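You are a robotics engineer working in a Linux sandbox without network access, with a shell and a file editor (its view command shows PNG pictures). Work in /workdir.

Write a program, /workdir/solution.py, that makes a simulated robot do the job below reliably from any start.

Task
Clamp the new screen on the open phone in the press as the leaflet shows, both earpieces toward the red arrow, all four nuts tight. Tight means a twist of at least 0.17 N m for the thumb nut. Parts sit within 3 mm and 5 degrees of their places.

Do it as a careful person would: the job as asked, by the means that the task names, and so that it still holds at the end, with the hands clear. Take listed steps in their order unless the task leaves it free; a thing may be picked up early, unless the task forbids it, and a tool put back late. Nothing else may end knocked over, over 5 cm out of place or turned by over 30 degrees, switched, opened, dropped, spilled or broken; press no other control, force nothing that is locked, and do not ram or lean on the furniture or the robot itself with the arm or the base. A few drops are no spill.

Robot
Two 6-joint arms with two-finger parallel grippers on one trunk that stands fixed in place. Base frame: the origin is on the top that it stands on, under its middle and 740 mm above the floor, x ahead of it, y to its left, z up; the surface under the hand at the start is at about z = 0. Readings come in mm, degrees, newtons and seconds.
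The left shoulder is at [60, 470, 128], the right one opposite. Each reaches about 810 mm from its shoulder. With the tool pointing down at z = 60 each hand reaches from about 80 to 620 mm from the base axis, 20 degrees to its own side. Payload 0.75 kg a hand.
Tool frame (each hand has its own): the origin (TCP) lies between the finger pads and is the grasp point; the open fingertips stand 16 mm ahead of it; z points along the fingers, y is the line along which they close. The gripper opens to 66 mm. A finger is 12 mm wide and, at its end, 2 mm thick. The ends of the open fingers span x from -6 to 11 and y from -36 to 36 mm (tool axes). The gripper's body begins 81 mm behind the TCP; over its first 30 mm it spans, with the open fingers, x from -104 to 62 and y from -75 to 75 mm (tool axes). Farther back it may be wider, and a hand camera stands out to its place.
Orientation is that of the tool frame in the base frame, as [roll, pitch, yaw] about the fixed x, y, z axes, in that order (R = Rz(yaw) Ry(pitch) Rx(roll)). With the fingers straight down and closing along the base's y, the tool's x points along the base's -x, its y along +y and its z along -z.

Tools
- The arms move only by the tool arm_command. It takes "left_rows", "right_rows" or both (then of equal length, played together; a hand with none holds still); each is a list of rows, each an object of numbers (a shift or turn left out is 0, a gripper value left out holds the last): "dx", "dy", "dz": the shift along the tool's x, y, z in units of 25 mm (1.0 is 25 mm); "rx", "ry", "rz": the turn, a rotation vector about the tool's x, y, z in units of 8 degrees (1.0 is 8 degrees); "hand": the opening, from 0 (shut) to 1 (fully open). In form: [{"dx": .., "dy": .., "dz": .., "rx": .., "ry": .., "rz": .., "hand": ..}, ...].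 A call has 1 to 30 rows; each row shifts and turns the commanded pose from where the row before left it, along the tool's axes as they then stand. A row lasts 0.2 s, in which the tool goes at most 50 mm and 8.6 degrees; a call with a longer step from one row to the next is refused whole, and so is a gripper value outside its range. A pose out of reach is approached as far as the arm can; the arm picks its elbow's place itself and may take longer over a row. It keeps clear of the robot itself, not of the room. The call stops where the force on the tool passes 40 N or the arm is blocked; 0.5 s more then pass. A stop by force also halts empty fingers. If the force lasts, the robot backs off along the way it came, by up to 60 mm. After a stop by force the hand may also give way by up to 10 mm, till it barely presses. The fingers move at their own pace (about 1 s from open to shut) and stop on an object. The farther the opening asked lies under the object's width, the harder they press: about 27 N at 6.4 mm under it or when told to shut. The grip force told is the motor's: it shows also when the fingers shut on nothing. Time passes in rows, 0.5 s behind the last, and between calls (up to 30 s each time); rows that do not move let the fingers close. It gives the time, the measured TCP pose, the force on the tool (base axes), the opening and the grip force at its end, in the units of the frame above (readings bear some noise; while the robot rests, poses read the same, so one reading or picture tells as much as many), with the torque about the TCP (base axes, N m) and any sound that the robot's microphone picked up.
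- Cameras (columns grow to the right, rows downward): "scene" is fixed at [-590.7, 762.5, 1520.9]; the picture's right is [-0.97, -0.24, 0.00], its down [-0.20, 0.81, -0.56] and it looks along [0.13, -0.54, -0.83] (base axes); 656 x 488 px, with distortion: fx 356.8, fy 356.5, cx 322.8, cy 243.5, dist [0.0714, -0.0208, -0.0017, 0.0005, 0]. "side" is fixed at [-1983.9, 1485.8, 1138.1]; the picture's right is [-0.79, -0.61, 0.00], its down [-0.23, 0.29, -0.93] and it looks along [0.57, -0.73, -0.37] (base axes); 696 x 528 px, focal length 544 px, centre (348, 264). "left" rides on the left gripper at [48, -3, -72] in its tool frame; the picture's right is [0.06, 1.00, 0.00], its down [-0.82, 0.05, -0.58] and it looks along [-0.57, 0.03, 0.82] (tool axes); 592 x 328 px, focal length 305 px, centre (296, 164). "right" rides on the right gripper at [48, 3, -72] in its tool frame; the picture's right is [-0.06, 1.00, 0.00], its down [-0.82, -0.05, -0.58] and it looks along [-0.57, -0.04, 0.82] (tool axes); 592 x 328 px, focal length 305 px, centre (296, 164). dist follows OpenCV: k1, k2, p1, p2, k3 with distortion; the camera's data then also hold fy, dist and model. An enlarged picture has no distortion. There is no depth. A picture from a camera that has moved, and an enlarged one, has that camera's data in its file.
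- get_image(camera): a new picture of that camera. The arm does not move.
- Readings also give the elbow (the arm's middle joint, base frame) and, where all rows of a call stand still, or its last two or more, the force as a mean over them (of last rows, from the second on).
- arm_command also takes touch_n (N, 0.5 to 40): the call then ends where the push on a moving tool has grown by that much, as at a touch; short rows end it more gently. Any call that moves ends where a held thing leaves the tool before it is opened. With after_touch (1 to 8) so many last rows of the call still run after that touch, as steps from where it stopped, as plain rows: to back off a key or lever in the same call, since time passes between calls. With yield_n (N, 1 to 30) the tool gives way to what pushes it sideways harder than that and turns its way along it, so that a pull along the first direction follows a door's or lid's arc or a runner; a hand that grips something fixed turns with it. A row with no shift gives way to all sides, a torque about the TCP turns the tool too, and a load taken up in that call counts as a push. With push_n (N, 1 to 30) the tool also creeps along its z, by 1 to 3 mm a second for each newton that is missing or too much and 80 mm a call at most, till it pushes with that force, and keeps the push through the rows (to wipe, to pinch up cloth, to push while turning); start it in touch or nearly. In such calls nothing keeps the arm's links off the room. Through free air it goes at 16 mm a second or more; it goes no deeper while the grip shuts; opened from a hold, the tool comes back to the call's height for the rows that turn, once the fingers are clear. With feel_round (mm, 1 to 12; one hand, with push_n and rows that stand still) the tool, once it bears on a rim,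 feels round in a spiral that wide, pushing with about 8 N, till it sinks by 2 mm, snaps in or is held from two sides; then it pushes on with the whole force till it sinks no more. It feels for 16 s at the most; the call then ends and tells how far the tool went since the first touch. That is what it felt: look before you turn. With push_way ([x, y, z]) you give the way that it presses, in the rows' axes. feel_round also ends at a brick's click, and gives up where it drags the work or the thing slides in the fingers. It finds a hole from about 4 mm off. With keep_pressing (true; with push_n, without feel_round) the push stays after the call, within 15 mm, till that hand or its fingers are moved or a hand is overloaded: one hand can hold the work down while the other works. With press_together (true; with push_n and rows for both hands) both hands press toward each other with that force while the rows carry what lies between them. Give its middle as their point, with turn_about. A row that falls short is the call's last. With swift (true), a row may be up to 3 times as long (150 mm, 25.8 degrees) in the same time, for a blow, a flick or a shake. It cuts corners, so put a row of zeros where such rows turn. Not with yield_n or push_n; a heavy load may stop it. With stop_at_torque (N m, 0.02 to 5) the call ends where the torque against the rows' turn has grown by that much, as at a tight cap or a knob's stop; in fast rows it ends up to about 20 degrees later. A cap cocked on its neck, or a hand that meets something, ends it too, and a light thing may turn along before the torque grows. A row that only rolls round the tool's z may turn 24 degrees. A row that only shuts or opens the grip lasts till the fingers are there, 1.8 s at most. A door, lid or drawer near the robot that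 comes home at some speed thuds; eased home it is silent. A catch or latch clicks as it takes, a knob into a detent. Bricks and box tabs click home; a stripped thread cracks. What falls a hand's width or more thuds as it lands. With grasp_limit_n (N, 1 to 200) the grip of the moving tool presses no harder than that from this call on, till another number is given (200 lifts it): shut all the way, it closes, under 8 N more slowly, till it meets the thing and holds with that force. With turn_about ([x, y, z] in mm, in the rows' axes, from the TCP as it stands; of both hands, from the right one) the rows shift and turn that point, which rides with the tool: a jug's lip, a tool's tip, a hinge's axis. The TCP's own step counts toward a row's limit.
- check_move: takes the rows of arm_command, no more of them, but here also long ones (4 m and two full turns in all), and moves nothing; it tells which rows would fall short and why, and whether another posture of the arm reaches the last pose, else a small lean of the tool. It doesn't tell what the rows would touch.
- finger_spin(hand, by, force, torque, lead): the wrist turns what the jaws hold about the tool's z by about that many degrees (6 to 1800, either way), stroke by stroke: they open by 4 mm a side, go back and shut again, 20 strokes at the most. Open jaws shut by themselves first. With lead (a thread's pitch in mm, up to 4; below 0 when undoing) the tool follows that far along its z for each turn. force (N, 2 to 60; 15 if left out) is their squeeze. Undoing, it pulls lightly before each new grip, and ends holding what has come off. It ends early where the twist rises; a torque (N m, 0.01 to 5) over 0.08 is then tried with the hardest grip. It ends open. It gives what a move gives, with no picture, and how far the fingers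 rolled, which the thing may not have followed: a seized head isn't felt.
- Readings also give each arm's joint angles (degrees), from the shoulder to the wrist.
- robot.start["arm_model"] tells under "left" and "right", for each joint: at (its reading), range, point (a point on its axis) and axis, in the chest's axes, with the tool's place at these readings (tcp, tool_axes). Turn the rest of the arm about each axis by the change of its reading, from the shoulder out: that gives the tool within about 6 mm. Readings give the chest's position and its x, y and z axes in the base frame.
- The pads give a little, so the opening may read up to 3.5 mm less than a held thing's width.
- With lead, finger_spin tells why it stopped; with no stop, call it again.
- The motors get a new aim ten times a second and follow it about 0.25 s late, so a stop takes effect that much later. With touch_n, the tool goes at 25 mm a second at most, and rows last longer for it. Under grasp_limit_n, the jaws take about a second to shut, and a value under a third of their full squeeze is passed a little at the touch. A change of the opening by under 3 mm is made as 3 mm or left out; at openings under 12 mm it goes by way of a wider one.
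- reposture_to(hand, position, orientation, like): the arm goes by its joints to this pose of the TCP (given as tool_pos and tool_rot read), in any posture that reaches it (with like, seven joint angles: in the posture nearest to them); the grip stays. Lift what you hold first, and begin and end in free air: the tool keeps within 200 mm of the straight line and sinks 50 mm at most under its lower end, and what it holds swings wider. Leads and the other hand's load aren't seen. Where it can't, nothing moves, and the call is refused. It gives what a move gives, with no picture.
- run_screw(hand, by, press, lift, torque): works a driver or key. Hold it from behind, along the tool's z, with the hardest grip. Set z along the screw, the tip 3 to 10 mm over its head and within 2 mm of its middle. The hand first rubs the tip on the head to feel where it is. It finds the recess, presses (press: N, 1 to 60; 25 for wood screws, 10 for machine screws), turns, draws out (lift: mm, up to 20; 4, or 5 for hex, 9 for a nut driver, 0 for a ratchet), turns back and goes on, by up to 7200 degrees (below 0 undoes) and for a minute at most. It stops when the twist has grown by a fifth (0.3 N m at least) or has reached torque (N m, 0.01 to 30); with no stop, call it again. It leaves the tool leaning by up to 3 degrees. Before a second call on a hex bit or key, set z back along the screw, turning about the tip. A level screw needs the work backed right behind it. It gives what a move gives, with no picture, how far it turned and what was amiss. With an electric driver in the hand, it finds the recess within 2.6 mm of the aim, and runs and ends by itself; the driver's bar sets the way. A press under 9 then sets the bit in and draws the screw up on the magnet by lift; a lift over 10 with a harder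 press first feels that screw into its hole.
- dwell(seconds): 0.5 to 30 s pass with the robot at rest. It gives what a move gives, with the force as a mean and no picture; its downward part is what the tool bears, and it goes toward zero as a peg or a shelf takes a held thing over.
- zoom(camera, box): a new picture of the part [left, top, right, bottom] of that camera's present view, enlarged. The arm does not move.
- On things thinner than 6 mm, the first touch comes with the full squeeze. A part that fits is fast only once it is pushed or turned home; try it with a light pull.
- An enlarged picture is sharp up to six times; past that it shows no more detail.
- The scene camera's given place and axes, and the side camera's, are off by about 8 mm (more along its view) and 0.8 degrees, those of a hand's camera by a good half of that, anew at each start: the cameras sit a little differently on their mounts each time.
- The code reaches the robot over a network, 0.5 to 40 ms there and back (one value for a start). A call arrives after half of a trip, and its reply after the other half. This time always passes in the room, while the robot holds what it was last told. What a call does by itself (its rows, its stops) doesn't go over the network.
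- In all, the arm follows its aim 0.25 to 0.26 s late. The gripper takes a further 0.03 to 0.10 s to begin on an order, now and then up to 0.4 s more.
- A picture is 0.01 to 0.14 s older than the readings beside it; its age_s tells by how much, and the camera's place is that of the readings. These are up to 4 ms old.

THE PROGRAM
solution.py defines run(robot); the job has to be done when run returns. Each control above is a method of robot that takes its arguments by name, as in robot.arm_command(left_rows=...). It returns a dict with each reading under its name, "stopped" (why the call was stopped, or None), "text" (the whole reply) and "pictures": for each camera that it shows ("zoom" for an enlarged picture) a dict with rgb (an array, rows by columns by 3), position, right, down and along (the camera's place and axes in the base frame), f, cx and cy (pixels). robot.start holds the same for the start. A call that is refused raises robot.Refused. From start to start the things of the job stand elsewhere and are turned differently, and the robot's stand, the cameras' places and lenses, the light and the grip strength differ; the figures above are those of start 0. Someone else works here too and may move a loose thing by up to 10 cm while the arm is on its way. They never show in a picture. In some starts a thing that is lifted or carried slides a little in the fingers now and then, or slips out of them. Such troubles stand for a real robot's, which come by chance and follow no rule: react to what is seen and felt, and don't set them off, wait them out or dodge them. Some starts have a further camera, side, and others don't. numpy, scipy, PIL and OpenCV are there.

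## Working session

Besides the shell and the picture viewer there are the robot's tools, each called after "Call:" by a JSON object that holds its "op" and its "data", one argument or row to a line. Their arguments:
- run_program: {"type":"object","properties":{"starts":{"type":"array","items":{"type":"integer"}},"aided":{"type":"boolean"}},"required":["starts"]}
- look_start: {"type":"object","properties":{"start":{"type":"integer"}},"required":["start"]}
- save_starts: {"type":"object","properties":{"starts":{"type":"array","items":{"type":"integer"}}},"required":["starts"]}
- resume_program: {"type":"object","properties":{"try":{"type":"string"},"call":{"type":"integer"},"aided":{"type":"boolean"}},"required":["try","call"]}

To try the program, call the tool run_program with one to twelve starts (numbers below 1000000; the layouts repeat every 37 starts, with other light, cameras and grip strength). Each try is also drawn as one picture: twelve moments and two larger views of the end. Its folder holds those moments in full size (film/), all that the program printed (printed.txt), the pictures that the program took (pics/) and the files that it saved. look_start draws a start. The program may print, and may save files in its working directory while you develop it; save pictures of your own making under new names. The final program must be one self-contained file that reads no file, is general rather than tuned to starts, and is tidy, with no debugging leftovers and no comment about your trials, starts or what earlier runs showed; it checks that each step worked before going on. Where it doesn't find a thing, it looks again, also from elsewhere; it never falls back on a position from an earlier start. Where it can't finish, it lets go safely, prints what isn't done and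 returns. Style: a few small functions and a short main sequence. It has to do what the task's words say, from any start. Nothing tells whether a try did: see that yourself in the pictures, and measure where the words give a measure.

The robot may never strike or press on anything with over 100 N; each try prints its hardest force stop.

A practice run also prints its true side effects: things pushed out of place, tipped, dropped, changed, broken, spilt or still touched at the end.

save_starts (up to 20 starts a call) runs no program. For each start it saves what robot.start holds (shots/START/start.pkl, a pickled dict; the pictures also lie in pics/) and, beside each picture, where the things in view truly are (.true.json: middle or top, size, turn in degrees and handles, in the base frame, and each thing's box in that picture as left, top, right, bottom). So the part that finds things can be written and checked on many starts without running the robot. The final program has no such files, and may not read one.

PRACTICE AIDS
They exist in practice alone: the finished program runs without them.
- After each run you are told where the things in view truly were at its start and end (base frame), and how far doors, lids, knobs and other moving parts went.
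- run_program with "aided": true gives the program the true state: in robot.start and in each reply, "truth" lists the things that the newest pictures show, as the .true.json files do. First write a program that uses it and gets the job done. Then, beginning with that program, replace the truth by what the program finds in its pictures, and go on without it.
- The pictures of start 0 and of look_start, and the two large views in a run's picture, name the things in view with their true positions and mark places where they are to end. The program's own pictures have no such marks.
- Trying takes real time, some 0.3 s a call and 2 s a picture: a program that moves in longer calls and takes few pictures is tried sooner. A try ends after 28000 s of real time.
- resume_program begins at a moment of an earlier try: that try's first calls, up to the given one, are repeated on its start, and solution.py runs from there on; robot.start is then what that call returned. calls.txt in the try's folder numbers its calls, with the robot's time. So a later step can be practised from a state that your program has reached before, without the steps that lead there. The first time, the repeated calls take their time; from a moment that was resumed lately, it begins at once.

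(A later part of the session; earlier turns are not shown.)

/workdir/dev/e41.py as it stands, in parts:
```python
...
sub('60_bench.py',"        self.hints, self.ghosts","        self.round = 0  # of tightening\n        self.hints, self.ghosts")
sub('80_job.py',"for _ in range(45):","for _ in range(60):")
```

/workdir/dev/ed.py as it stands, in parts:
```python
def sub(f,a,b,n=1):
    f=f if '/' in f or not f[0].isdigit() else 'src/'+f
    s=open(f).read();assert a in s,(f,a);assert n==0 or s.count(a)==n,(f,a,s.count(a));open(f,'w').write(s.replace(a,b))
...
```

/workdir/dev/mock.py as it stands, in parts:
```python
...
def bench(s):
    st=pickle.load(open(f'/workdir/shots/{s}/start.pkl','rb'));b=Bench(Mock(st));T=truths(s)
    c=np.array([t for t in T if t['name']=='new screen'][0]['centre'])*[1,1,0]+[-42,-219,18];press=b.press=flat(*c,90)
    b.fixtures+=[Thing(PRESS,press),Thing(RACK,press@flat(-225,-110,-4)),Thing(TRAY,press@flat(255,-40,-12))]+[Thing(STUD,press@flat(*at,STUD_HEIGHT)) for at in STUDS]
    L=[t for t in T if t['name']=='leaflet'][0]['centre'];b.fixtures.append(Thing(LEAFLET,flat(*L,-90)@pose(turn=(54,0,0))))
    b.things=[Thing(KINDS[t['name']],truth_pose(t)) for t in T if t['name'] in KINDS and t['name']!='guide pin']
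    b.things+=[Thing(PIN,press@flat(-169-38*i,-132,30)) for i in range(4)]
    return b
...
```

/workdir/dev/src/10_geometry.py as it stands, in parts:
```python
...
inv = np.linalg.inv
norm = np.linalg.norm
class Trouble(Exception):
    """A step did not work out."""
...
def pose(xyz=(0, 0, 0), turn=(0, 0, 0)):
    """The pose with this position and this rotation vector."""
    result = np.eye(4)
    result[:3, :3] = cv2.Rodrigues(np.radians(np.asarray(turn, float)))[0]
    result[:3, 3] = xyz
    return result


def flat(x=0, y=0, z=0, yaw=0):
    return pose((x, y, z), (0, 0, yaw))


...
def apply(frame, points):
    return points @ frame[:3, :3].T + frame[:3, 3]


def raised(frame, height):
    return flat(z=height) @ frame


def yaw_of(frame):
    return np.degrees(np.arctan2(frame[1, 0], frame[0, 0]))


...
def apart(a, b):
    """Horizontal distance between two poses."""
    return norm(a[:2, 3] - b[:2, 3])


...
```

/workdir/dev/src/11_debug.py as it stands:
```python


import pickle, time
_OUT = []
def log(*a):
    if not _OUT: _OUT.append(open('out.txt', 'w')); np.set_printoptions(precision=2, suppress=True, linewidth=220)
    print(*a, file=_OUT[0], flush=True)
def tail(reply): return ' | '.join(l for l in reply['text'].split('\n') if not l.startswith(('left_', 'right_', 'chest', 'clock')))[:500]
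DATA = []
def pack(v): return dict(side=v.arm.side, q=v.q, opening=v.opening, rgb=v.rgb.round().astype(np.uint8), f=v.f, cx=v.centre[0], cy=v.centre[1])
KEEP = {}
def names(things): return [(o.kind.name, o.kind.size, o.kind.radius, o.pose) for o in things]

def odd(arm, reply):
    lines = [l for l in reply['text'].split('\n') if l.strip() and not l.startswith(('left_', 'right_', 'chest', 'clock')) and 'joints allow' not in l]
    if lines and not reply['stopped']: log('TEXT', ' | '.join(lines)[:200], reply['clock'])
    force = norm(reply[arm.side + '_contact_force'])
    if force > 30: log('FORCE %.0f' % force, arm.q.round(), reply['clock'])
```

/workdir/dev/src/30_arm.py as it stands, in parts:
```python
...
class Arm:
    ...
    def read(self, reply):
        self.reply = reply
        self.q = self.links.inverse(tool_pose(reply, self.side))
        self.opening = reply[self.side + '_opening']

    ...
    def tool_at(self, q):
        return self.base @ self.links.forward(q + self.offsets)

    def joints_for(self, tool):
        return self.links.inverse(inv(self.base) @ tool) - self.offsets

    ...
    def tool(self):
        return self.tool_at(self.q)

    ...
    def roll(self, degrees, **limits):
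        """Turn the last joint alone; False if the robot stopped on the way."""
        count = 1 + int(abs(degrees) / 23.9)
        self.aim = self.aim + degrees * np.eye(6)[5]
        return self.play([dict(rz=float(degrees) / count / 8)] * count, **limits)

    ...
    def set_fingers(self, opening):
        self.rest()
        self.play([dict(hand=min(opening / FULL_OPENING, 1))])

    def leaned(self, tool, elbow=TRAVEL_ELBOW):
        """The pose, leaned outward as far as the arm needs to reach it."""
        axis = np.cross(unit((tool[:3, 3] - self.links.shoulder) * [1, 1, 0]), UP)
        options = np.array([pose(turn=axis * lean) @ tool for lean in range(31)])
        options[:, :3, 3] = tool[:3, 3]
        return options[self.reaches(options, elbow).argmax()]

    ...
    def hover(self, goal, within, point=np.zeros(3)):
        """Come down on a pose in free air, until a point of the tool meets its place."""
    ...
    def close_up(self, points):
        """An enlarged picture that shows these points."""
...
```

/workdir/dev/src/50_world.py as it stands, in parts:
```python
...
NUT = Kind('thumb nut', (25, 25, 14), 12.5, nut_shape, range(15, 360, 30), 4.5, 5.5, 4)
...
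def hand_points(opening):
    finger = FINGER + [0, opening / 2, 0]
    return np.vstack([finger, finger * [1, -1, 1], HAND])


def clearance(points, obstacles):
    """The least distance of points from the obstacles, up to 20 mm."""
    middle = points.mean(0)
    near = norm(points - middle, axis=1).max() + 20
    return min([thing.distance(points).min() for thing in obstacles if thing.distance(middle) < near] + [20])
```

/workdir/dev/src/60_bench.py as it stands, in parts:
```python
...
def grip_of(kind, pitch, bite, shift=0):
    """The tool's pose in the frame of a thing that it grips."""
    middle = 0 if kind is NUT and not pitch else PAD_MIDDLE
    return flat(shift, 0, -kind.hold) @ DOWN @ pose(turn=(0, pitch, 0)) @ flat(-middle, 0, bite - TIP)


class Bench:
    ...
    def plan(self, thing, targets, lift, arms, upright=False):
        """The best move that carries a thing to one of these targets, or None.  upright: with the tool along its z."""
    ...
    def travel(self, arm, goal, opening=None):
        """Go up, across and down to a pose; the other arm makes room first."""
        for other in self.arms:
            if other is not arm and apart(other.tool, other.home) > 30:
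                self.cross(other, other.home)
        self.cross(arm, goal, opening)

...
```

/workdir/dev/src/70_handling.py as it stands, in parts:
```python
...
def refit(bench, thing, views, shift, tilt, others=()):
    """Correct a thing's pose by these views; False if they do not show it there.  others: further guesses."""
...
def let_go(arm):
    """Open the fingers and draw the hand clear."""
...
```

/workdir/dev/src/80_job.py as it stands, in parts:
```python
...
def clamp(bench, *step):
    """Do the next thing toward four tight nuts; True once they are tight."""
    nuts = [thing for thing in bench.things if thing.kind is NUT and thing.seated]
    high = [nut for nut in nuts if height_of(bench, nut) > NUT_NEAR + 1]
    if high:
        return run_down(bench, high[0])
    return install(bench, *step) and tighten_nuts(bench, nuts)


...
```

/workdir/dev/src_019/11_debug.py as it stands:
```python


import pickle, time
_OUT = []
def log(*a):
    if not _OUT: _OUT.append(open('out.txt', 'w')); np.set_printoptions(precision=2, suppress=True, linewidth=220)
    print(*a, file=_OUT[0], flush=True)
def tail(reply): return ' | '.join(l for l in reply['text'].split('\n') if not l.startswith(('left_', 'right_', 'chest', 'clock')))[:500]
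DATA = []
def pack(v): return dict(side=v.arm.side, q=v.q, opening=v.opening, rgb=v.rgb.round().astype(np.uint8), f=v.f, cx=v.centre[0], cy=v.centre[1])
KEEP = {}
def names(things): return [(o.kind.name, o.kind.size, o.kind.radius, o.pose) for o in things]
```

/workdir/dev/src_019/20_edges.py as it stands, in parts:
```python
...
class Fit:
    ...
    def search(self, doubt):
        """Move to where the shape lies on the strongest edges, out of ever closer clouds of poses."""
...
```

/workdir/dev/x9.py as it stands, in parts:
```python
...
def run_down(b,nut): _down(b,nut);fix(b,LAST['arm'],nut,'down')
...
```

```bash
cd /workdir/dev; export OMP_NUM_THREADS=1; cat > h7.py <<'E'
import re,sys,numpy as np
for s in sys.argv[2:]:
    L=open(f'/workdir/runs/{sys.argv[1]}_start{s}/out.txt').read().split('\n');K=[];print('==',s)
    for l in L:
        if l.startswith('TQ'): tq=l
        if l.startswith(('UNDO','FWD')): print('      ',' '.join(x.replace('0.','.') for x in l.split('op')[0].split()))
        if l.startswith(('AGAIN','LOADS','CLAMPED')): print(l[:40])
        if l.startswith('TOTAL') and 'unknown' not in l and l.split()[1] in('tight','probe'):
            p=np.array([float(v) for v in re.search(r'\[([-\d.]+), ([-\d.]+),',l).groups()])
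            if not any(np.linalg.norm(p-k)<10 for k in K):K.append(p)
            i='ABCD'[[np.linalg.norm(p-k)<10 for k in K].index(True)];t=int(l.split()[2])
            if l.split()[1]=='probe': print('      ^',i,t);continue
            tr=[x.split(':') for x in tq.split('op')[0].split()[1:]]
            print('  ',' '*(ord(i)-65),i,' '*(68-ord(i)),t,'turn',tr[-1][0],' '.join(x[1].replace('0.','') for x in tr))
E
python3 h7.py 029 32 3 | cut -c1-150
```

```text
== 32
    A     2069 turn 87 00 06 02 01 -01 02 04 09 04 05 04 05 04 06 07 03
     B    2071 turn 89 04 05 03 04 11 02 07 02 07 06 04 08 05 06 10 11 10 06
      C   2063 turn 87 08 05 09 06 06 11 09 08 10 10 12 09 10 09 08 08 10 10 10 10
       D  2069 turn 89 03 06 03 03 06 01 04 05 04 04 06 08 10 08 09 09 10 12
    A     2158 turn 90 06 07 10 11 08 09 07 08 13 10 10 11 12 14 12 11 15 08 10 11 11
     B    2158 turn 87 04 00 03 05 07 04 04 08 09 07 05 12 04 17 11 08 14 14
      C   2148 turn 86 07 09 11 13 11 13 11 14 11 12 16 13 16 16 17 18 13 13 12 12 13
       D  2157 turn 90 05 08 03 02 04 04 00 10 07 07 10 10 09 07 14 11 14 17 17
    A     2233 turn 78 10 14 14 19 18 21 19 18 21 17 22 19 18 25 21 22 23 30
     B    2243 turn 88 09 06 05 08 09 08 16 14 16 19 18 18 22 25 24 26 25 30
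      C   2223 turn 78 10 14 15 16 16 18 24 21 21 18 21 23 25 24 24 27 22 31
       D  2239 turn 87 08 08 04 01 09 10 07 15 16 19 20 21 17 21 23 26 30
    A     2269 turn 41 14 15 19 22 27 25 25 39
     B    2271 turn 36 21 25 24 27 31 24 32 35
      C   2265 turn 52 11 18 22 22 30 28 31 28 33 33 50
       D  2269 turn 36 14 21 18 28 27 33 36
    A     2291 turn 43 23 27 40 31 50 44 48 49 44
     B    2320 turn 57 24 30 29 36 35 40 35 37 41 49 55
      C   2265 turn 14 47 41 38
       D  2291 turn 32 31 38 41 43 49 47 46 54
    A     2291 turn 7 41
     B    2322 turn 7 55
      C   2265 turn 7 46
       D  2292 turn 14 47 38 45
CLAMPED [('press bed', [369.0, -56.0, 21
       UNDO -.14 -.1 -.09 -.12 -.07 -.09 -.06
       FWD .09 .08 .11 .08 .12 .33 .52
      ^ A 2291
       UNDO -.45 -.32 -.45 -.46 -.36 -.42 -.38
       FWD .16 .26 .43 .52
      ^ B 2308
       UNDO -.09 -.12 -.12 -.12 -.12 -.06 -.07
       FWD .1 .08 .12 .13 .25 .48 .46 .41
      ^ C 2265
       UNDO -.14 -.29 -.38 -.35 -.4 -.33 -.33
       FWD .31 .37 .41 .43 .46 .4 .44 .52
      ^ D 2298
LOADS [0.09 0.41 0.1  0.36]
AGAIN 150
    A     2235 turn 90 07 09 03 03 07 04 05 12 07 06
    A     2291 turn 64 02 04 11 13 12 19 42 44
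AGAIN 500
      C   2201 turn 90 08 07 07 06 06 05 07 04 05 04
      C   2289 turn 89 06 05 06 04 06 08 08 17 18 26
      C   2326 turn 44 33 28 38 41 44 42 44 46 44 42
       UNDO -.3 -.35 -.26 -.32 -.28 -.3 -.27
       FWD .26 .29 .27 .29 .3 .37 .48 .42
      ^ A 2291
       UNDO -.27 -.29 -.26 -.27 -.21 -.24 -.19
       FWD .28 .3 .32 .33 .35 .4 .39 .39
      ^ B 2315
       UNDO -.21 -.29 -.36 -.36 -.33 -.35 -.33
       FWD .23 .27 .35 .39 .4 .43 .47 .42
      ^ C 2330
       UNDO -.21 -.22 -.24 -.23 -.2 -.16 -.19
       FWD .24 .25 .25 .24 .28 .3 .33 .35
      ^ D 2305
LOADS [0.29 0.23 0.35 0.2 ]
== 3
    A     2072 turn 87 01 05 10 04 12 12 05 01 07 07 06 08 05 09 07 08 05 13
     B    2072 turn 88 06 09 07 10 03 06 01 06 02 04 03 09 05 08 11 06 11 05
      C   2071 turn 87 05 10 09 06 08 04 11 09 06 11 11 12 13 17 11 13 15 13 15 15
       D  2053 turn 74 06 05 06 06 11 06 09 15 15 11 11 14 15 15 19 16 21
    A     2116 turn 46 11 12 17 15 09 14 16 16 15 16 21
     B    2156 turn 84 07 06 03 07 03 05 11 10 08 11 15 10 17 15 17 17 14 11 28
      C   2147 turn 77 07 05 05 02 07 06 09 13 07 09 09 10 16 16 20 13 21
       D  2082 turn 33 10 11 15 16 16 15 19 24
    A     2143 turn 31 15 18 19 21 22 22 30
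     B    2201 turn 51 13 07 14 14 19 18 23 24 25 26 28
      C   2201 turn 59 11 08 14 15 16 18 21 18 23 26 23 27 28
       D  2167 turn 90 11 12 20 19 20 24 20 19 25 23 08 10 11 11 16 17 10 14 15
       D  2201 turn 39 21 16 22 19 26 25 21 22 30
    A     2230 turn 87 07 08 08 08 08 09 10 10 13 12 13 18
    A     2264 turn 38 19 21 21 27 26 28 26 53
     B    2259 turn 64 15 11 14 20 25 22 28 27 28 28 28 32 35
      C   2235 turn 35 13 15 17 18 22 49
       D  2229 turn 36 16 18 21 24 20 27 49
    A     2264 turn 12 48 49 51
     B    2274 turn 37 29 39 41 35 48 49 50 47 53
      C   2235 turn 10 44 52
       D  2229 turn 7 58
    A     2264 turn 7 52
     B    2274 turn 7 48
      C   2235 turn 7 46
       D  2229 turn 16 43 48 46 49
CLAMPED [('press bed', [368.0, 44.0, 21.
       UNDO -.16 -.12 -.16 -.09 -.11 -.11 -.11
       FWD .11 .1 .12 .12 .16 .32 .52
      ^ A 2264
       UNDO -.24 -.29 -.28 -.25 -.29 -.28 -.24
       FWD .36 .36 .38 .4 .45 .49 .47 .45
      ^ B 2274
       UNDO -.07 -.11 -.14 -.03 -.11 -.1 -.09
       FWD .13 .11 .1 .1 .15 .29 .51
      ^ C 2235
       UNDO -.05 -.18 -.25 -.24 -.22 -.2 -.18
       FWD .25 .21 .23 .26 .52
      ^ D 2229
LOADS [0.12 0.27 0.09 0.22]
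AGAIN 150
      C   2177 turn 89 01 00 01 04 04 08 06 06 09 08
      C   2235 turn 66 02 06 07 03 06 10 45 48 49
AGAIN 500
    A     2208 turn 90 06 02 04 05 04 05 07 08 07 06
    A     2295 turn 87 11 07 10 10 12 15 15 20 24 27
    A     2358 turn 86 22 32 30 32 36 31 37 34 30 39 23 44 40 48 39 40
    A     2360 turn 20 33 48 49 47 48
       UNDO -.1 -.26 -.41 -.49 -.51 -.53 -.51
       FWD .08 .26 .27 .14 .23 .08 .24 .21
      ^ A 2368
       UNDO -.11 -.1 -.11 -.09 -.1 -.1 -.11
       FWD .14 .14 .14 .17 .11 .16 .21 .2
      ^ B 2268
       UNDO -.22 -.24 -.19 -.24 -.22 -.27 -.23
       FWD .25 .27 .3 .25 .22 .27 .29 .26
      ^ C 2191
       UNDO -.14 -.15 -.19 -.13 -.17 -.16 -.14
       FWD .15 .15 .16 .19 .21 .21 .53
      ^ D 2229
LOADS [0.49 0.1  0.23 0.16]
```

```bash
cd /workdir/dev; export OMP_NUM_THREADS=1; cat > n1.py <<'E'
import numpy as np,itertools
from scipy.optimize import nnls
rng=np.random.default_rng(0)
a,b,c=.0045,.003,-.00285
K=np.array([[a,c,b,c],[c,a,c,b],[b,c,a,c],[c,b,c,a]]);C=np.linalg.inv(K);R=np.linalg.cholesky(C).T;Ri=np.linalg.inv(R.T)
class S:
    def __init__(s):
        s.x=rng.normal(-30,25,4);s.stop=125+rng.normal(0,15)+rng.normal(0,28,4);s.t=0;s.resets=0;s.fr=rng.uniform(.03,.08);s.peak=np.zeros(4)
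    def f(s,x=None): return nnls(R,Ri@(s.x if x is None else x))[0]
    def fwd(s,i,limit,most=90):
        x0=s.x[i];rd=0;cmd=x0
        while True:
            cmd+=np.clip((limit+.08-rd)/.045,4,9);s.t+=.7
            s.x[i]=min(cmd,s.stop[i]);tq=s.f()[i]+.045*(cmd-s.x[i]);rd=tq+s.fr+rng.normal(0,.027)
            if rd>limit: s.peak[i]=tq;return s.x[i]-x0,True
            if cmd-x0>most-8:return s.x[i]-x0,False
    def full(s,i,limit):
        T=0
        for _ in range(6):
            d,st=s.fwd(i,limit);T+=d
            if st:break
            s.t+=9
        return T
    def back(s,i,d):
        u=[]
        for k in range(5): s.x[i]-=d/5;u.append(s.f()[i]*.85+s.fr+rng.normal(0,.027))
        s.t+=5;return np.mean(u)
    def reset(s,i):
        s.resets+=1;s.t+=50
        on=s.x[i]-s.f()[i]/a
        while s.f(np.where(np.arange(4)==i,on,s.x))[i]<=0: on+=3
        s.x[i]=on-40;s.stop[i]=on+rng.uniform(70,115)
def proto(levels,L,GOOD,N,back=10,always=False):
    s=S()
    for k,l in enumerate(levels):
        for i in range(4):
            s.t+=12
            s.fwd(i,l) if k<2 else s.full(i,l)
    good=0
    for n in range(4*N):
        i=n%4;s.t+=12;x0=s.x[i];u=s.back(i,back)
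        if u>=GOOD and not always:
            s.x[i]=x0+rng.normal(0,2);s.x[i]=min(s.x[i],s.stop[i]);good+=1;s.t+=2
        else:
            s.full(i,L);good=good+1 if u>=GOOD else 0
            if s.x[i]-x0<8 and u<GOOD: s.reset(i);s.full(i,L)
        if good==4:break
    return s.f().min(),s.t,s.resets,n+1,good==4
if __name__=='__main__':
  for levels,L,G,N,al in [((.2,.2,.27,.34),.34,0,1,0),((.2,.2,.27,.34),.40,.23,5,0),((.2,.2,.27,.34),.36,.23,5,0),((.2,.2,.27),.36,.23,5,0),((.2,.2,.27),.36,.25,5,0),((.2,.2,.27),.40,.25,5,0),((.2,.2,.27),.38,.24,5,0),((.2,.2,.27),.38,.24,7,0),((.2,.2,.27),.38,.24,7,1),((.2,.2,.27),.34,.24,7,1)]:
    r=np.array([proto(levels,L,G,N,always=al) for _ in range(300)])
    print(levels,L,G,N,al,'min load pct',np.percentile(r[:,0],[1,5,25,50]).round(2),'ok %.2f'%(r[:,0]>=.17).mean(),'t',r[:,1].mean().round(),r[:,1].max().round(),'resets',r[:,2].mean().round(1),'visits',r[:,3].mean().round(1),'conv',r[:,4].mean().round(2))
E
python3 n1.py
```

```text
(0.2, 0.2, 0.27, 0.34) 0.34 0 1 0 min load pct [0.   0.02 0.09 0.13] ok 0.19 t 353.0 380.0 resets 0.0 visits 4.0 conv 1.0
(0.2, 0.2, 0.27, 0.34) 0.4 0.23 5 0 min load pct [0.19 0.21 0.23 0.25] ok 1.00 t 732.0 1135.0 resets 3.3 visits 11.2 conv 1.0
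(0.2, 0.2, 0.27, 0.34) 0.36 0.23 5 0 min load pct [0.19 0.21 0.23 0.24] ok 1.00 t 726.0 1215.0 resets 3.2 visits 11.7 conv 0.99
(0.2, 0.2, 0.27) 0.36 0.23 5 0 min load pct [0.19 0.2  0.22 0.24] ok 1.00 t 716.0 1094.0 resets 3.1 visits 13.9 conv 0.97
(0.2, 0.2, 0.27) 0.36 0.25 5 0 min load pct [0.22 0.22 0.25 0.26] ok 1.00 t 863.0 1309.0 resets 4.4 visits 16.7 conv 0.81
(0.2, 0.2, 0.27) 0.4 0.25 5 0 min load pct [0.21 0.23 0.26 0.27] ok 1.00 t 790.0 1248.0 resets 3.9 visits 14.7 conv 0.97
(0.2, 0.2, 0.27) 0.38 0.24 5 0 min load pct [0.2  0.22 0.24 0.26] ok 1.00 t 762.0 1174.0 resets 3.7 visits 14.2 conv 0.98
(0.2, 0.2, 0.27) 0.38 0.24 7 0 min load pct [0.21 0.22 0.24 0.26] ok 1.00 t 756.0 1205.0 resets 3.5 visits 14.5 conv 1.0
(0.2, 0.2, 0.27) 0.38 0.24 7 1 min load pct [0.2  0.22 0.25 0.27] ok 1.00 t 786.0 1222.0 resets 3.9 visits 14.6 conv 1.0
(0.2, 0.2, 0.27) 0.34 0.24 7 1 min load pct [0.21 0.22 0.24 0.26] ok 1.00 t 859.0 1307.0 resets 4.4 visits 17.1 conv 1.0
```

```bash
cd /workdir/dev; cp -r src src_029; cat > src/75_nuts.py <<'E'


# ---------------------------------------------------------------- turning the nuts
# The pose of a nut on its stud is reckoned from its turns, with x along a pair of the flats that the fingers hold.
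# Twists are as the wrist reads them (N m), with the 0.06 or so of its own friction.

THREAD_PITCH, NUT_OPENING, ACROSS_FLATS = 1, 42, 22.2
FLATS = np.array([flat(yaw=yaw) for yaw in range(0, 360, 45)])
NUT_SET, NUT_NEAR, NUT_HOME = 11.4, 5.9, 5.2  # a nut's top above its stud's: set on, just clear of the bar, and tight
STROKE, WIND_UP, HAND_STIFFNESS = 90, 6, .045  # degrees of a slow stroke; how far the fingers give, and N m per degree
SNUG = .13  # the rise in twist that ends a fast stroke
ROUNDS = [(.2, 1), (.2, 1), (.27, 7), (.34, 7)]  # the twist and the most strokes in the rounds that share out the load
TIGHT, BEARING, PROOFS = .38, .23, 6  # the final twist; the least that easing a tight nut takes; the most rounds for that


def stud_of(bench, nut):
    return min(bench.studs, key=lambda stud: apart(stud, nut.pose))


def height_of(bench, nut):
    return nut.pose[2, 3] - stud_of(bench, nut)[2, 3]


def roll_range(bench, arm, nut):
    """Between which angles the last joint can roll, from where it is, with the hand above a nut."""
    low, high = arm.links.limits[:, 5] + [14, -10]
    q = arm.joints_for(raised(arm.tool, nut.pose[2, 3] + 6 - arm.tool[2, 3]))
    points, tall = hand_points(NUT_OPENING), bench.tall()
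    blocked = [roll for roll in np.arange(low, high, 10)
               if clearance(apply(arm.tool_at(np.r_[q[:5], roll]), points), tall) < 5]
    return (max([low] + [roll + 10 for roll in blocked if roll < q[5]]),
            min([high] + [roll - 10 for roll in blocked if roll >= q[5]]))


def turn_nut(bench, arm, nut, degrees, **limits):
    """False if the twist stopped the turn."""
    before = arm.q[5]
    free = arm.roll(degrees, **limits)
    turned = arm.q[5] - before
    nut.pose = nut.pose @ flat(z=-min(THREAD_PITCH * turned / 360, height_of(bench, nut) - NUT_HOME), yaw=-turned)
    nut.total = getattr(nut, 'total', 0) + turned  #D
    if limits: log('   turn %.0f' % turned, free, 'q6 %.0f' % arm.q[5], 'tq', arm.reply[arm.side + '_ft_torque'][2], 'op', arm.opening, (inv(nut.pose) @ arm.tool @ flat(z=6.4))[:3, 3].round(1), arm.reply[arm.side + '_contact_force'], arm.reply['clock'])
    return free


def twist_after(bench, arm, nut, degrees):
    turn_nut(bench, arm, nut, degrees)
    TRACE.append(arm.reply[arm.side + '_ft_torque'][2])  #D
    return arm.reply[arm.side + '_ft_torque'][2]


def regrip(arm, nut, low):
    """Open the fingers, roll them back as far as low and shut them on two flats of the nut."""
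    for _ in range(4):
        tools = nut.pose @ FLATS @ grip_of(NUT, 0, NUT.bite)
        rolls = arm.joints_for(tools)[:, 5]
        first = np.where(rolls > low, rolls, np.inf).argmin()
        if abs(arm.opening - NUT_OPENING) > 3:
            arm.set_fingers(NUT_OPENING)
        arm.roll(rolls[first] - arm.q[5])
        arm.hover(tools[first], 1.1)
        arm.set_fingers(0)
        log('  regrip', arm.opening, 'q6 %.0f' % arm.q[5])
        nut.seated = abs(arm.opening - NUT.size[1]) < 4.5
        if not nut.seated:
            raise Trouble('the fingers do not find a nut on its stud')
        if arm.opening < ACROSS_FLATS + .8:
            return
        nut.pose = nut.pose @ flat(yaw=17)


def reach_for(bench, nut):
    """Take a hand above a nut on its stud; returns the arm and the angles between which it can roll."""
    move = bench.plan(nut, nut.pose[None], 4, bench.arms, True)
    if not move:
        raise Trouble('a nut is out of reach')
    log('SCREW', move.arm.side, nut.pose[:3, 3].round(1), move.arm.reply['clock'])
    bench.travel(move.arm, move.arm.leaned(raised(nut.pose @ move.grip, 20)), NUT_OPENING)
    return move.arm, *roll_range(bench, move.arm, nut)


def check_nut(bench, arm, nut):
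    """Let go of a nut and see that it is on its stud; False if not at the height reckoned, which is then corrected."""
    let_go(arm)
    reckoned = nut.pose
    nut.seated = refit(bench, nut, [arm.close_up(nut.points(10))], 2, 1.5) and apart(nut.pose, reckoned) < 4
    if not nut.seated:
        raise Trouble('a nut is not on its stud')
    error = nut.pose[2, 3] - reckoned[2, 3]
    log('  nut', (nut.pose - reckoned)[:3, 3], 'reckoned %.2f' % (reckoned - stud_of(bench, nut))[2, 3])
    nut.pose = reckoned if abs(error) < 1.6 else raised(reckoned, error)
    return abs(error) < 1.6


def start_nut(bench, arm, place):
    """Turn the nut that the hand has set on a stud into the thread."""
    nut, arm.load = arm.load, None
    nut.pose, nut.seated = place @ flat(yaw=yaw_of(inv(place) @ arm.tool)), True
    turn_nut(bench, arm, nut, roll_range(bench, arm, nut)[1] - arm.q[5], stop_at_torque=SNUG)
    check_nut(bench, arm, nut)


def spin(bench, nut, *amounts):
    """Spin a nut by each of these angles in turn (below zero: up), or until it is snug."""
    arm, low, high = reach_for(bench, nut)
    for left in amounts:
        for _ in range(20):
            regrip(arm, nut, np.clip(-left / 2 - 22, low, high - 50))
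            stroke = np.clip(left, low - arm.q[5], high - arm.q[5])
            left -= stroke
            if not turn_nut(bench, arm, nut, stroke, stop_at_torque=SNUG if stroke > 0 else 1) or abs(left) < 15:
                break
    check_nut(bench, arm, nut)


def bear_down(bench, arm, nut, limit, end):
    """Turn the held nut on in small steps until the twist reads this much; False if the hand rolls up to end first."""
    opening, torque = arm.opening, 0
    for _ in range(40):
        torque = twist_after(bench, arm, nut, np.clip((limit + .08 - torque) / HAND_STIFFNESS, 4, 9))
        stalled = torque > limit or torque > .3 and arm.opening > opening + .6
        if stalled or arm.q[5] > end - 4:
            break
    log('TQ', 'ABCD'[[s is stud_of(bench, nut) for s in bench.studs].index(True)], '%.0f' % nut.total, '|', *TRACE, '| op', opening, arm.opening, stalled, limit, arm.reply['clock']); TRACE.clear()
    nut.pose = nut.pose @ flat(yaw=min(torque / HAND_STIFFNESS, WIND_UP))
    return stalled


def tighten(bench, nut, limit, strokes):
    """Turn a nut on until the twist reads this much, in so many slow strokes at most."""
    arm, low, high = reach_for(bench, nut)
    for _ in range(strokes):
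        regrip(arm, nut, np.clip(arm.q[5] - STROKE / 2, low, high - STROKE - 45) if high - low > 140 else low)
        if bear_down(bench, arm, nut, limit, min(arm.q[5] + STROKE, high)):
            break
    let_go(arm)


def prove(bench, nut):
    """Ease a nut to feel how hard it bears on its bar, and tighten it; True if it bore hard enough."""
    arm, low, high = reach_for(bench, nut)
    regrip(arm, nut, max(low + 15, min(arm.q[5] - 25, high - STROKE - 45)))
    start = arm.q[5]
    twist_after(bench, arm, nut, -5)
    bearing = -np.mean([twist_after(bench, arm, nut, -2.2) for _ in range(5)])
    stalled = bear_down(bench, arm, nut, TIGHT, min(start + STROKE, high))
    jammed = bearing < BEARING and arm.q[5] < start + 15
    log('PROVE', 'ABCD'[[s is stud_of(bench, nut) for s in bench.studs].index(True)], '%.2f' % bearing, 'turned %.0f' % (arm.q[5] - start), 'JAMMED' * bool(jammed), arm.reply['clock'])
    at_home = check_nut(bench, arm, nut)
    if jammed:  # a nut that binds before it bears goes deeper when it is run down afresh
        spin(bench, nut, -330, 220)
    if jammed or not stalled:
        tighten(bench, nut, TIGHT, 7)
    return at_home and bearing >= BEARING


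def tighten_nuts(bench, nuts):
    """Go round the nuts once, as tightening one eases its neighbours; True if all four were found tight."""
    nuts = sorted(nuts, key=lambda nut: np.arctan2(*(nut.middle - bench.press[:3, 3])[:2]))
    log('ROUND', bench.round)
    if bench.round < len(ROUNDS):
        for nut in nuts:
            tighten(bench, nut, *ROUNDS[bench.round])
    elif all([prove(bench, nut) for nut in nuts]):
        return True
    bench.round += 1
    if bench.round == len(ROUNDS) + PROOFS:
        print('Not done: each nut was tightened, but they do not all stay tight.')
        return True
E
python3 - <<'E'
from ed import *
sub('80_job.py',"        return run_down(bench, high[0])","        return spin(bench, high[0], (height_of(bench, high[0]) - NUT_NEAR) * 360 / THREAD_PITCH)")
sub('11_debug.py',"DATA = []","DATA, TRACE = [], []")
E
cat src/40_calibrate.py src/20_edges.py src/15_shapes.py; sed -n 75,125p src/10_geometry.py; cat build.sh
```

```text
# ---------------------------------------------------------------- calibration

def sight(shape, guess, view, doubt):
    """A shape's pose as one view's camera sees it, and the weights for errors against that."""
    rough = Fit(shape, guess, [view], doubt, (9, 6, 4))
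    fit = Fit(shape, rough.pose, [view], np.array(doubt) * 3, (4, 2.5, 2), search=False)
    spread = inv(fit.information) + np.diag([.15, .15, .15, .04, .04, .04]) ** 2
    return fit, (view, inv(view.pose) @ fit.pose, np.linalg.cholesky(inv(spread)).T)


def sight_press(view, press):
    """The sighting of the press in a view, or None."""
    fit, sighting = sight(press_shape, press, view, (12, 12, 6, 2.5, 2.5, 3))
    return sighting if fit.match > .75 and fit.count > 70 else None


def sight_fingers(views):
    """The sighting of the open fingers, which stand still while the rest blurs in the views' mean."""
    first = views[0]
    light = np.mean([(view.rgb / 255) ** GAMMA for view in views], 0)
    mean = View(first.arm, dict(rgb=light ** (1 / GAMMA) * 255, f=first.f, cx=first.centre[0], cy=first.centre[1]))
    mean.free[:] = 1
    fit, sighting = sight(finger_shape(np.mean([view.opening for view in views])), mean.tool, mean, (6, 6, 6, .35, .35, .35))
    return sighting if fit.match > .7 else None


def calibrate(press, sightings, fingers):
    """Fit the arms' joint offsets and camera mounts to their sightings; returns the press's pose."""
    arms = list(sightings)
    doubt = np.r_[30, 30, 10, [1.2, 1.2, 1.2, 4, 4, 4, 5, 5, 5, .5, .5, .5, 1, 1, 1, .5, .5] * len(arms)]

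    def adopt(x):
        for arm, part in zip(arms, x[3:].reshape(-1, 17)):
            arm.offsets, arm.mount = part[:6], pose(part[6:9], part[9:12]) @ arm.stated_mount
            arm.base = pose(arm.links.shoulder + part[12:15], (*part[15:], 0)) @ pose(-arm.links.shoulder)
        return flat(*press[:2, 3] + x[:2], PRESS_TOP, yaw_of(press) + x[2])

    def errors(x):
        at, result = adopt(x), [x / doubt]
        for arm in arms:
            views, seen, weights = zip(*sightings[arm])
            misses = inv(arm.tool_at(np.array([view.q for view in views])) @ arm.mount @ np.array(seen)) @ at
            misses = np.c_[misses[:, :3, 3], Rotation.from_matrix(misses[:, :3, :3]).as_rotvec(degrees=True)]
            result.append((np.array(weights) @ misses[..., None]).ravel())
            if fingers.get(arm):
                result.append(fingers[arm][2] @ twist(inv(arm.mount @ fingers[arm][1])))
        return np.concatenate(result)

    best = least_squares(errors, np.zeros(len(doubt)), x_scale=doubt)
    best = least_squares(errors, best.x, x_scale=doubt, loss='soft_l1', f_scale=2)
    log('calibration', best.x, 'cost', best.cost, len(best.fun))
    return adopt(best.x)


def vantage(arm, point, yaw, pitch, roll, distance):
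    """The tool's pose with a point at a distance from the camera, in the free middle of its picture."""
    tool = flat(yaw=yaw) @ DOWN @ pose(turn=(roll, pitch, 0))
    return pose(point - apply(tool @ arm.mount, distance * unit(np.array([0, -.2, 1])))) @ tool


def bearing(arm, point):
    x, y = point[:2] - arm.links.shoulder[:2]
    return np.degrees(np.arctan2(y, x))


def calibration_poses(arm, press, count=9):
    """Poses that look at the press, as unlike each other as the arm can reach."""
    point = press[:3, 3]
    cases = np.array(list(itertools.product(range(-120, 121, 20), (-20, 0, 20), (-18, 0, 18), (175, 230))))
    poses = np.array([vantage(arm, point, bearing(arm, point) + yaw, *rest) for yaw, *rest in cases])
    x, y, z = poses[:, :3, 3].T
    good = arm.reaches(poses) & arm.reaches(raised(poses, 15)) & (z > 105) & (x < point[0] + 90) & (x > 165)
    cases, poses = cases[good] / [40, 20, 18, 70], poses[good]
    chosen = [norm(cases - [0, 0, 0, 2.5], axis=1).argmin()]
    while len(chosen) < count:
        chosen.append(norm(cases[:, None] - cases[chosen], axis=2).min(1).argmax())
    return poses[sorted(chosen)]


# ---------------------------------------------------------------- fitting shapes to pictures

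class View:
    """A picture of a hand camera, with the readings that it was taken at."""

    def __init__(self, arm, picture, scale=1):
        self.arm, self.q, self.opening, scale = arm, arm.q, arm.opening, min(scale, 1)
        self.rgb = cv2.resize(picture['rgb'].astype(np.float32), None, fx=scale, fy=scale, interpolation=cv2.INTER_AREA)
        self.f, self.centre = scale * picture['f'], scale * np.array([picture['cx'], picture['cy']])
        self.blockers = []  # things that may stand in front of what is looked for
        self.size = np.array(self.rgb.shape[1::-1])
        self.place()

    def place(self):
        """Set the camera's pose by the arm's present calibration, and mask the fingers."""
        self.tool = self.arm.tool_at(self.q)
        self.pose = self.tool @ self.arm.mount
        self.free = np.ones(self.rgb.shape[:2], np.uint8)
        for side in (1, -1):
            self.hide(apply(self.tool, (FINGER_HULL + [0, self.opening / 2, 0]) * [1, side, 1]))

    def hide(self, points):
        """Mask the convex body that these points span."""
        hull = cv2.convexHull(self.project(points).round().astype(np.int32))
        cv2.fillConvexPoly(self.free, hull, 0)
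        cv2.polylines(self.free, [hull], True, 0, 5)

    def project(self, points):
        local = (points - self.pose[:3, 3]) @ self.pose[:3, :3]
        return local[..., :2] / np.maximum(local[..., 2:], 5) * self.f + self.centre

    def shows(self, pixels):
        at = np.clip(pixels, 3, self.size - 4)
        return (at == pixels).all(-1) & (self.free[at[..., 1].astype(int), at[..., 0].astype(int)] > 0)


def sample(image, pixels):
    grid = (pixels - .5).astype(np.float32)
    return cv2.remap(image, grid[..., 0], grid[..., 1], cv2.INTER_LINEAR, borderMode=cv2.BORDER_REPLICATE)


def outline_in(view, shape, frame):
    """Where a shape's edges should show: points, pixels, outward normals and colour steps."""
    points, tangents, outward, tints = np.split(shape(apply(inv(frame), view.pose[:3, 3])), 4, 1)
    pixels, ahead, outside = (view.project(apply(frame, points + .1 * d)) for d in (0, tangents, outward))
    normals = unit(ahead - pixels)[:, ::-1] * [1, -1]
    normals *= np.sign(((outside - pixels) * normals).sum(1, keepdims=True))
    seen = view.shows(pixels)
    if view.blockers:
        places = apply(frame, points)
        rays = places + np.arange(2, 70, 2.5)[:, None, None] * unit(view.pose[:3, 3] - places)
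        seen &= np.min([thing.distance(rays) for thing in view.blockers], axis=(0, 1)) > .8
    return points[seen], pixels[seen], normals[seen], tints[seen]


def edge_strength(view, pixels, normals, tints, reach):
    """Colour profiles across the expected edges, and how well each step in them matches."""
    steps = np.arange(-reach, reach + .01, .5)
    across = pixels[:, None] + steps[:, None] * normals[:, None]
    along = normals[:, None, ::-1] * [1, -1]
    profile = sum(sample(view.rgb, across + k * along) for k in (-1.2, 0, 1.2)) / 3
    slope = gaussian_filter1d(profile, 1.6, axis=1, order=1, mode='nearest') * 2
    signed = (slope * tints[:, None]).sum(2)
    strength = np.where(tints.any(1, keepdims=True), signed, norm(slope, axis=2) / 1.7)
    return steps, profile, slope, strength / np.sqrt(profile.mean(2) / 100 + .2)


def find_edges(view, pixels, normals, tints, reach):
    """For each expected edge: how far along its normal it lies, and whether one was found."""
    steps, profile, slope, strength = edge_strength(view, pixels, normals, tints, reach + 2)
    peaks = (strength >= np.roll(strength, 1, 1)) & (strength >= np.roll(strength, -1, 1))
    best = (np.sqrt(np.maximum(strength, 0)) * peaks * np.exp(-(steps / reach) ** 2)).argmax(1)
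    each = np.arange(len(best))
    light = ((profile / 255) ** GAMMA * slope[each, best][:, None]).sum(2)  # blur is even only in linear light
    rise = gaussian_filter1d(light, 1.6, axis=1, order=1, mode='nearest')
    top = np.where(abs(np.arange(len(steps)) - best[:, None]) <= 2, rise, -np.inf).argmax(1).clip(1, len(steps) - 2)
    a, b, c = (rise[each, top + k] for k in (-1, 0, 1))
    shift = steps[top] + .5 * np.clip(.5 * (a - c) / np.minimum(a - 2 * b + c, -1e-9), -1, 1)
    return shift, strength[each, best] > FAINTEST_EDGE


def pixel_slopes(view, frame, points, pixels, normals):
    """How far each edge moves in the picture per mm or degree that its shape moves."""
    nudged = [view.project(apply(frame @ pose(d[:3], d[3:]), points)) for d in np.eye(6) * .01]
    return ((np.array(nudged) - pixels) * normals).sum(2).T * 100


class Fit:
    """A shape's pose fitted to its edges in some views.

    doubt is the spread of the guess along and about the shape's own axes;
    match is the share of the edges that were found where they belong, worst that share in the poorest view.
    """

    def __init__(self, shape, guess, views, doubt, reaches=(6, 4, 2.5, 2), search=True):
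        self.shape, self.views, self.pose, self.match, self.worst, self.count = shape, views, guess, 0, 0, 0
        self.information = prior = np.diag(1 / np.asarray(doubt, float) ** 2)
        if search:
            self.search(np.asarray(doubt))
        for reach in reaches:
            parts = [self.equations(view, reach) for view in views]
            rows = np.vstack(parts)
            if len(rows) < 12:
                return
            slopes, shifts, found = rows[:, :6], rows[:, 6], rows[:, 7]
            moved, step = twist(inv(guess) @ self.pose), np.zeros(6)
            for width in reach * np.array([.7, .5, .35, .25, .2]):
                weights = found / (1 + ((shifts - slopes @ step) / width) ** 2) ** 2 / (EDGE_NOISE * reach / 2) ** 2
                self.information = slopes.T @ (slopes * weights[:, None]) + prior
                step = np.linalg.solve(self.information, slopes.T @ (weights * shifts) - prior @ moved)
            self.pose = self.pose @ pose(step[:3], step[3:])
        hits = [part[:, 7] * (abs(part[:, 6] - part[:, :6] @ step) < .9) for part in parts if len(part)]
        self.count, self.worst = sum(map(np.sum, hits)), min(map(np.mean, hits))
        self.match = self.count / len(rows)

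    def equations(self, view, reach):
        points, pixels, normals, tints = outline_in(view, self.shape, self.pose)
        if not len(points):
            return np.zeros((0, 8))
        return np.c_[(pixel_slopes(view, self.pose, points, pixels, normals), *find_edges(view, pixels, normals, tints, reach))]

    def search(self, doubt):
        """Move to where the shape lies on the strongest edges, out of ever closer clouds of poses."""
        slopes, strengths = [], []
        for view in self.views:
            points, pixels, normals, tints = outline_in(view, self.shape, self.pose)
            if len(points):
                slopes.append(pixel_slopes(view, self.pose, points, pixels, normals))
                strengths.append(edge_strength(view, pixels, normals, tints, SEARCH_REACH)[3])
        if not slopes:
            return
        slopes, strengths = np.vstack(slopes), np.clip(np.vstack(strengths), 0, 3 * FAINTEST_EDGE)
        cloud = np.random.default_rng(0).normal(size=(6000, 6)) * doubt
        moves = np.vstack([np.zeros(6), cloud])
        for blur, closer in ((5, .3), (3, .1), (2, .04), (1.5, 0)):
            at = np.clip(2 * (moves @ slopes.T + SEARCH_REACH) + .5, 0, 4 * SEARCH_REACH).astype(int)
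            score = gaussian_filter1d(strengths, blur, axis=1)[np.arange(len(slopes)), at].mean(1)
            best = moves[np.argsort(.04 * ((moves / doubt) ** 2).sum(1) - score)[:30]]
            moves = np.vstack([best, np.repeat(best, 80, 0) + closer * cloud[:80 * len(best)]])
        self.pose = self.pose @ pose(best[0, :3], best[0, 3:])

    @property
    def merit(self):
        """The match, less where it rests on few edges."""
        return self.match * self.count / (self.count + 6)


# ---------------------------------------------------------------- what the things look like
# A shape takes the eye's place in the thing's frame and gives the edges that show from there:
# rows of point, tangent, outward direction and colour step from inside to outside (zero: any).

GAMMA, FAINTEST_EDGE, EDGE_NOISE, SEARCH_REACH = 2.4, 2.5, .8, 60
ANY, DARK = np.zeros(3), np.ones(3) / 3
RED, GREEN, BLUE, YELLOW = np.array([[-1, .5, .5], [.5, -1, .5], [.7, 0, -.7], [-.5, -.5, 1]])
WOOD = np.array([-.7, 0, .7])
UP = np.array([0, 0, 1.])

PRESS_TOP, STUD_HEIGHT, PIN_HEIGHT, PIN_DEPTH = 18, 52.4, 32, 12
HOLES = [(y, x) for y in (66.8, -66.8) for x in (14.5, -14.5)]
STUDS = [(y, x) for y in (38.3, -38.3) for x in (32.8, -32.8)]
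SCREWS = [(y, x) for y in (90, -90) for x in (50, -50)]
ARROW = np.array([[80, -16, 1.5], [96, 0, 1.5], [80, 16, 1.5]])
FINGER_HULL = np.array([[x, y, z] for z, xs, ys in ((17, (-7, 9), (-.5, 3)), (-45, (-36, 28), (-1, 22)))
                        for x in xs for y in ys], float)


def edges(points, tangents, outward, tint):
    return np.hstack(np.broadcast_arrays(points, tangents, outward, tint))


def line(a, b, count, outward=None, tint=ANY):
    a, b = np.array(a, float), np.array(b, float)
    points = a + (np.arange(count)[:, None] + 1) / (count + 1) * (b - a)
    return edges(points, unit(b - a), np.cross(unit(b - a), UP) if outward is None else outward, tint)


def arc(centre, radius, count, tint=ANY, start=0, sweep=360):
    turns = about(2, start + (np.arange(count) + .5) / count * sweep)
    return edges(centre + radius * turns[:, :, 0], turns[:, :, 1], turns[:, :, 0], tint)


def oblong(length, width, radius, pitch, tint=ANY):
    """A rectangle with round corners."""
    parts = []
    for quarter, (a, b) in enumerate([(length / 2, width / 2), (width / 2, length / 2)] * 2):
        turn = about(2, 90 * quarter)
        parts += [line(turn @ [a, radius - b, 0], turn @ [a, b - radius, 0], int(2 * (b - radius) / pitch), tint=tint),
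                  arc(turn @ [a - radius, b - radius, 0], radius, int(radius / pitch + 1), tint, 90 * quarter, 90)]
    return np.vstack(parts)


def facing(rim, eye):
    """Which edges of a top face have their side wall turned to the eye."""
    return ((eye - rim[:, :3]) * rim[:, 6:9]).sum(1) > 0


def lowered(rim, depth):
    return rim - np.eye(12)[2] * depth


PRESS_RIM = oblong(200, 120, 6.5, 4, DARK)
PRESS_MARKS = np.vstack([arc((*at, 0), 5.6, 14, DARK) for at in HOLES]
                        + [arc((*at, 1.1), 2.7, 8, -DARK) for at in SCREWS]
                        + [line(ARROW[i - 1], ARROW[i], 8, tint=RED) for i in range(3)])


def press_shape(eye):
    return np.vstack([PRESS_RIM[~facing(PRESS_RIM, eye)], PRESS_MARKS])


def finger_shape(opening):
    one = np.vstack([line((17.1, 12.2, -20), (9.7, -.4, 14), 14, [1, 0, 0], DARK),
                     line((7.5, 0, 16.4), (-1.8, 0, 16.4), 10, [0, -1, 0], DARK),
                     line((-1.8, 0, 16.4), (-9.8, 0, -30), 20, [0, -1, 0], DARK)]) + np.eye(12)[1] * opening / 2
    both = np.vstack([one, one * np.r_[[1, -1, 1] * 3, 1, 1, 1]])
    return lambda eye: both

def about(axis, degrees):
    """Rotation matrices about one coordinate axis, for any array of angles."""
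    angle = np.radians(degrees)
    i, j = (axis + 1) % 3, (axis + 2) % 3
    result = np.zeros(np.shape(angle) + (3, 3))
    result[..., axis, axis] = 1
    result[..., i, i] = result[..., j, j] = np.cos(angle)
    result[..., j, i] = np.sin(angle)
    result[..., i, j] = -np.sin(angle)
    return result


class Linkage:
    """Forward and inverse kinematics of one arm; both take arrays of cases."""

    def __init__(self, model, chest):
        shoulder, elbow, wrist = np.array(model['point'])[[1, 3, 5]]
        rise = elbow - shoulder
        self.shoulder = shoulder + chest
        self.upper, self.fore, self.hand = norm(rise), norm(wrist - elbow), norm(model['tcp'] - wrist)
        ahead = rise[:2] @ unit((wrist - shoulder)[:2])
        self.crank = np.degrees(np.arctan2(ahead, rise[2])) - model['at'][1]
        self.limits = np.delete(model['range'], 2, 0).T

    def forward(self, q):
        waist = about(2, q[..., 0])
        upper = waist @ about(1, q[..., 1] + self.crank)
        fore = waist @ about(1, q[..., 1] + q[..., 2] - 90)
        tool = fore @ about(0, q[..., 3]) @ about(1, q[..., 4]) @ about(0, q[..., 5]) @ about(1, 90)
        result = np.zeros(q.shape[:-1] + (4, 4))
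        result[..., :3, :3], result[..., 3, 3] = tool, 1
        result[..., :3, 3] = (self.shoulder + self.upper * upper[..., 2]
                              + self.fore * fore[..., 0] + self.hand * tool[..., 2])
        return result

    def inverse(self, tool):
        x, y, z = np.moveaxis(tool[..., :3, 3] - self.hand * tool[..., :3, 2] - self.shoulder, -1, 0)
        cosine = (x * x + y * y + z * z - self.upper ** 2 - self.fore ** 2) / (2 * self.upper * self.fore)
        bend = np.arccos(np.clip(cosine, -1, 1))
        slope = (np.arctan2(np.hypot(x, y), z)
                 - np.arctan2(self.fore * np.sin(bend), self.upper + self.fore * np.cos(bend)))
        waist = np.arctan2(y, x)
        fore = about(2, np.degrees(waist)) @ about(1, np.degrees(slope + bend) - 90)
        m = fore.swapaxes(-1, -2) @ tool[..., :3, :3] @ about(1, -90)
        q = np.stack([waist, slope, bend, np.arctan2(m[..., 1, 0], -m[..., 2, 0]),
                      np.arccos(np.clip(m[..., 0, 0], -1, 1)), np.arctan2(m[..., 0, 1], m[..., 0, 2])], -1)
        return np.degrees(q) + [0, -self.crank, self.crank, 0, 0, 0]
#!/bin/bash
# usage: build.sh [experiment.py]
cd /workdir/dev; cat src/*.py $1 > ../solution.py; python3 -m py_compile ../solution.py && wc -l ../solution.py
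```

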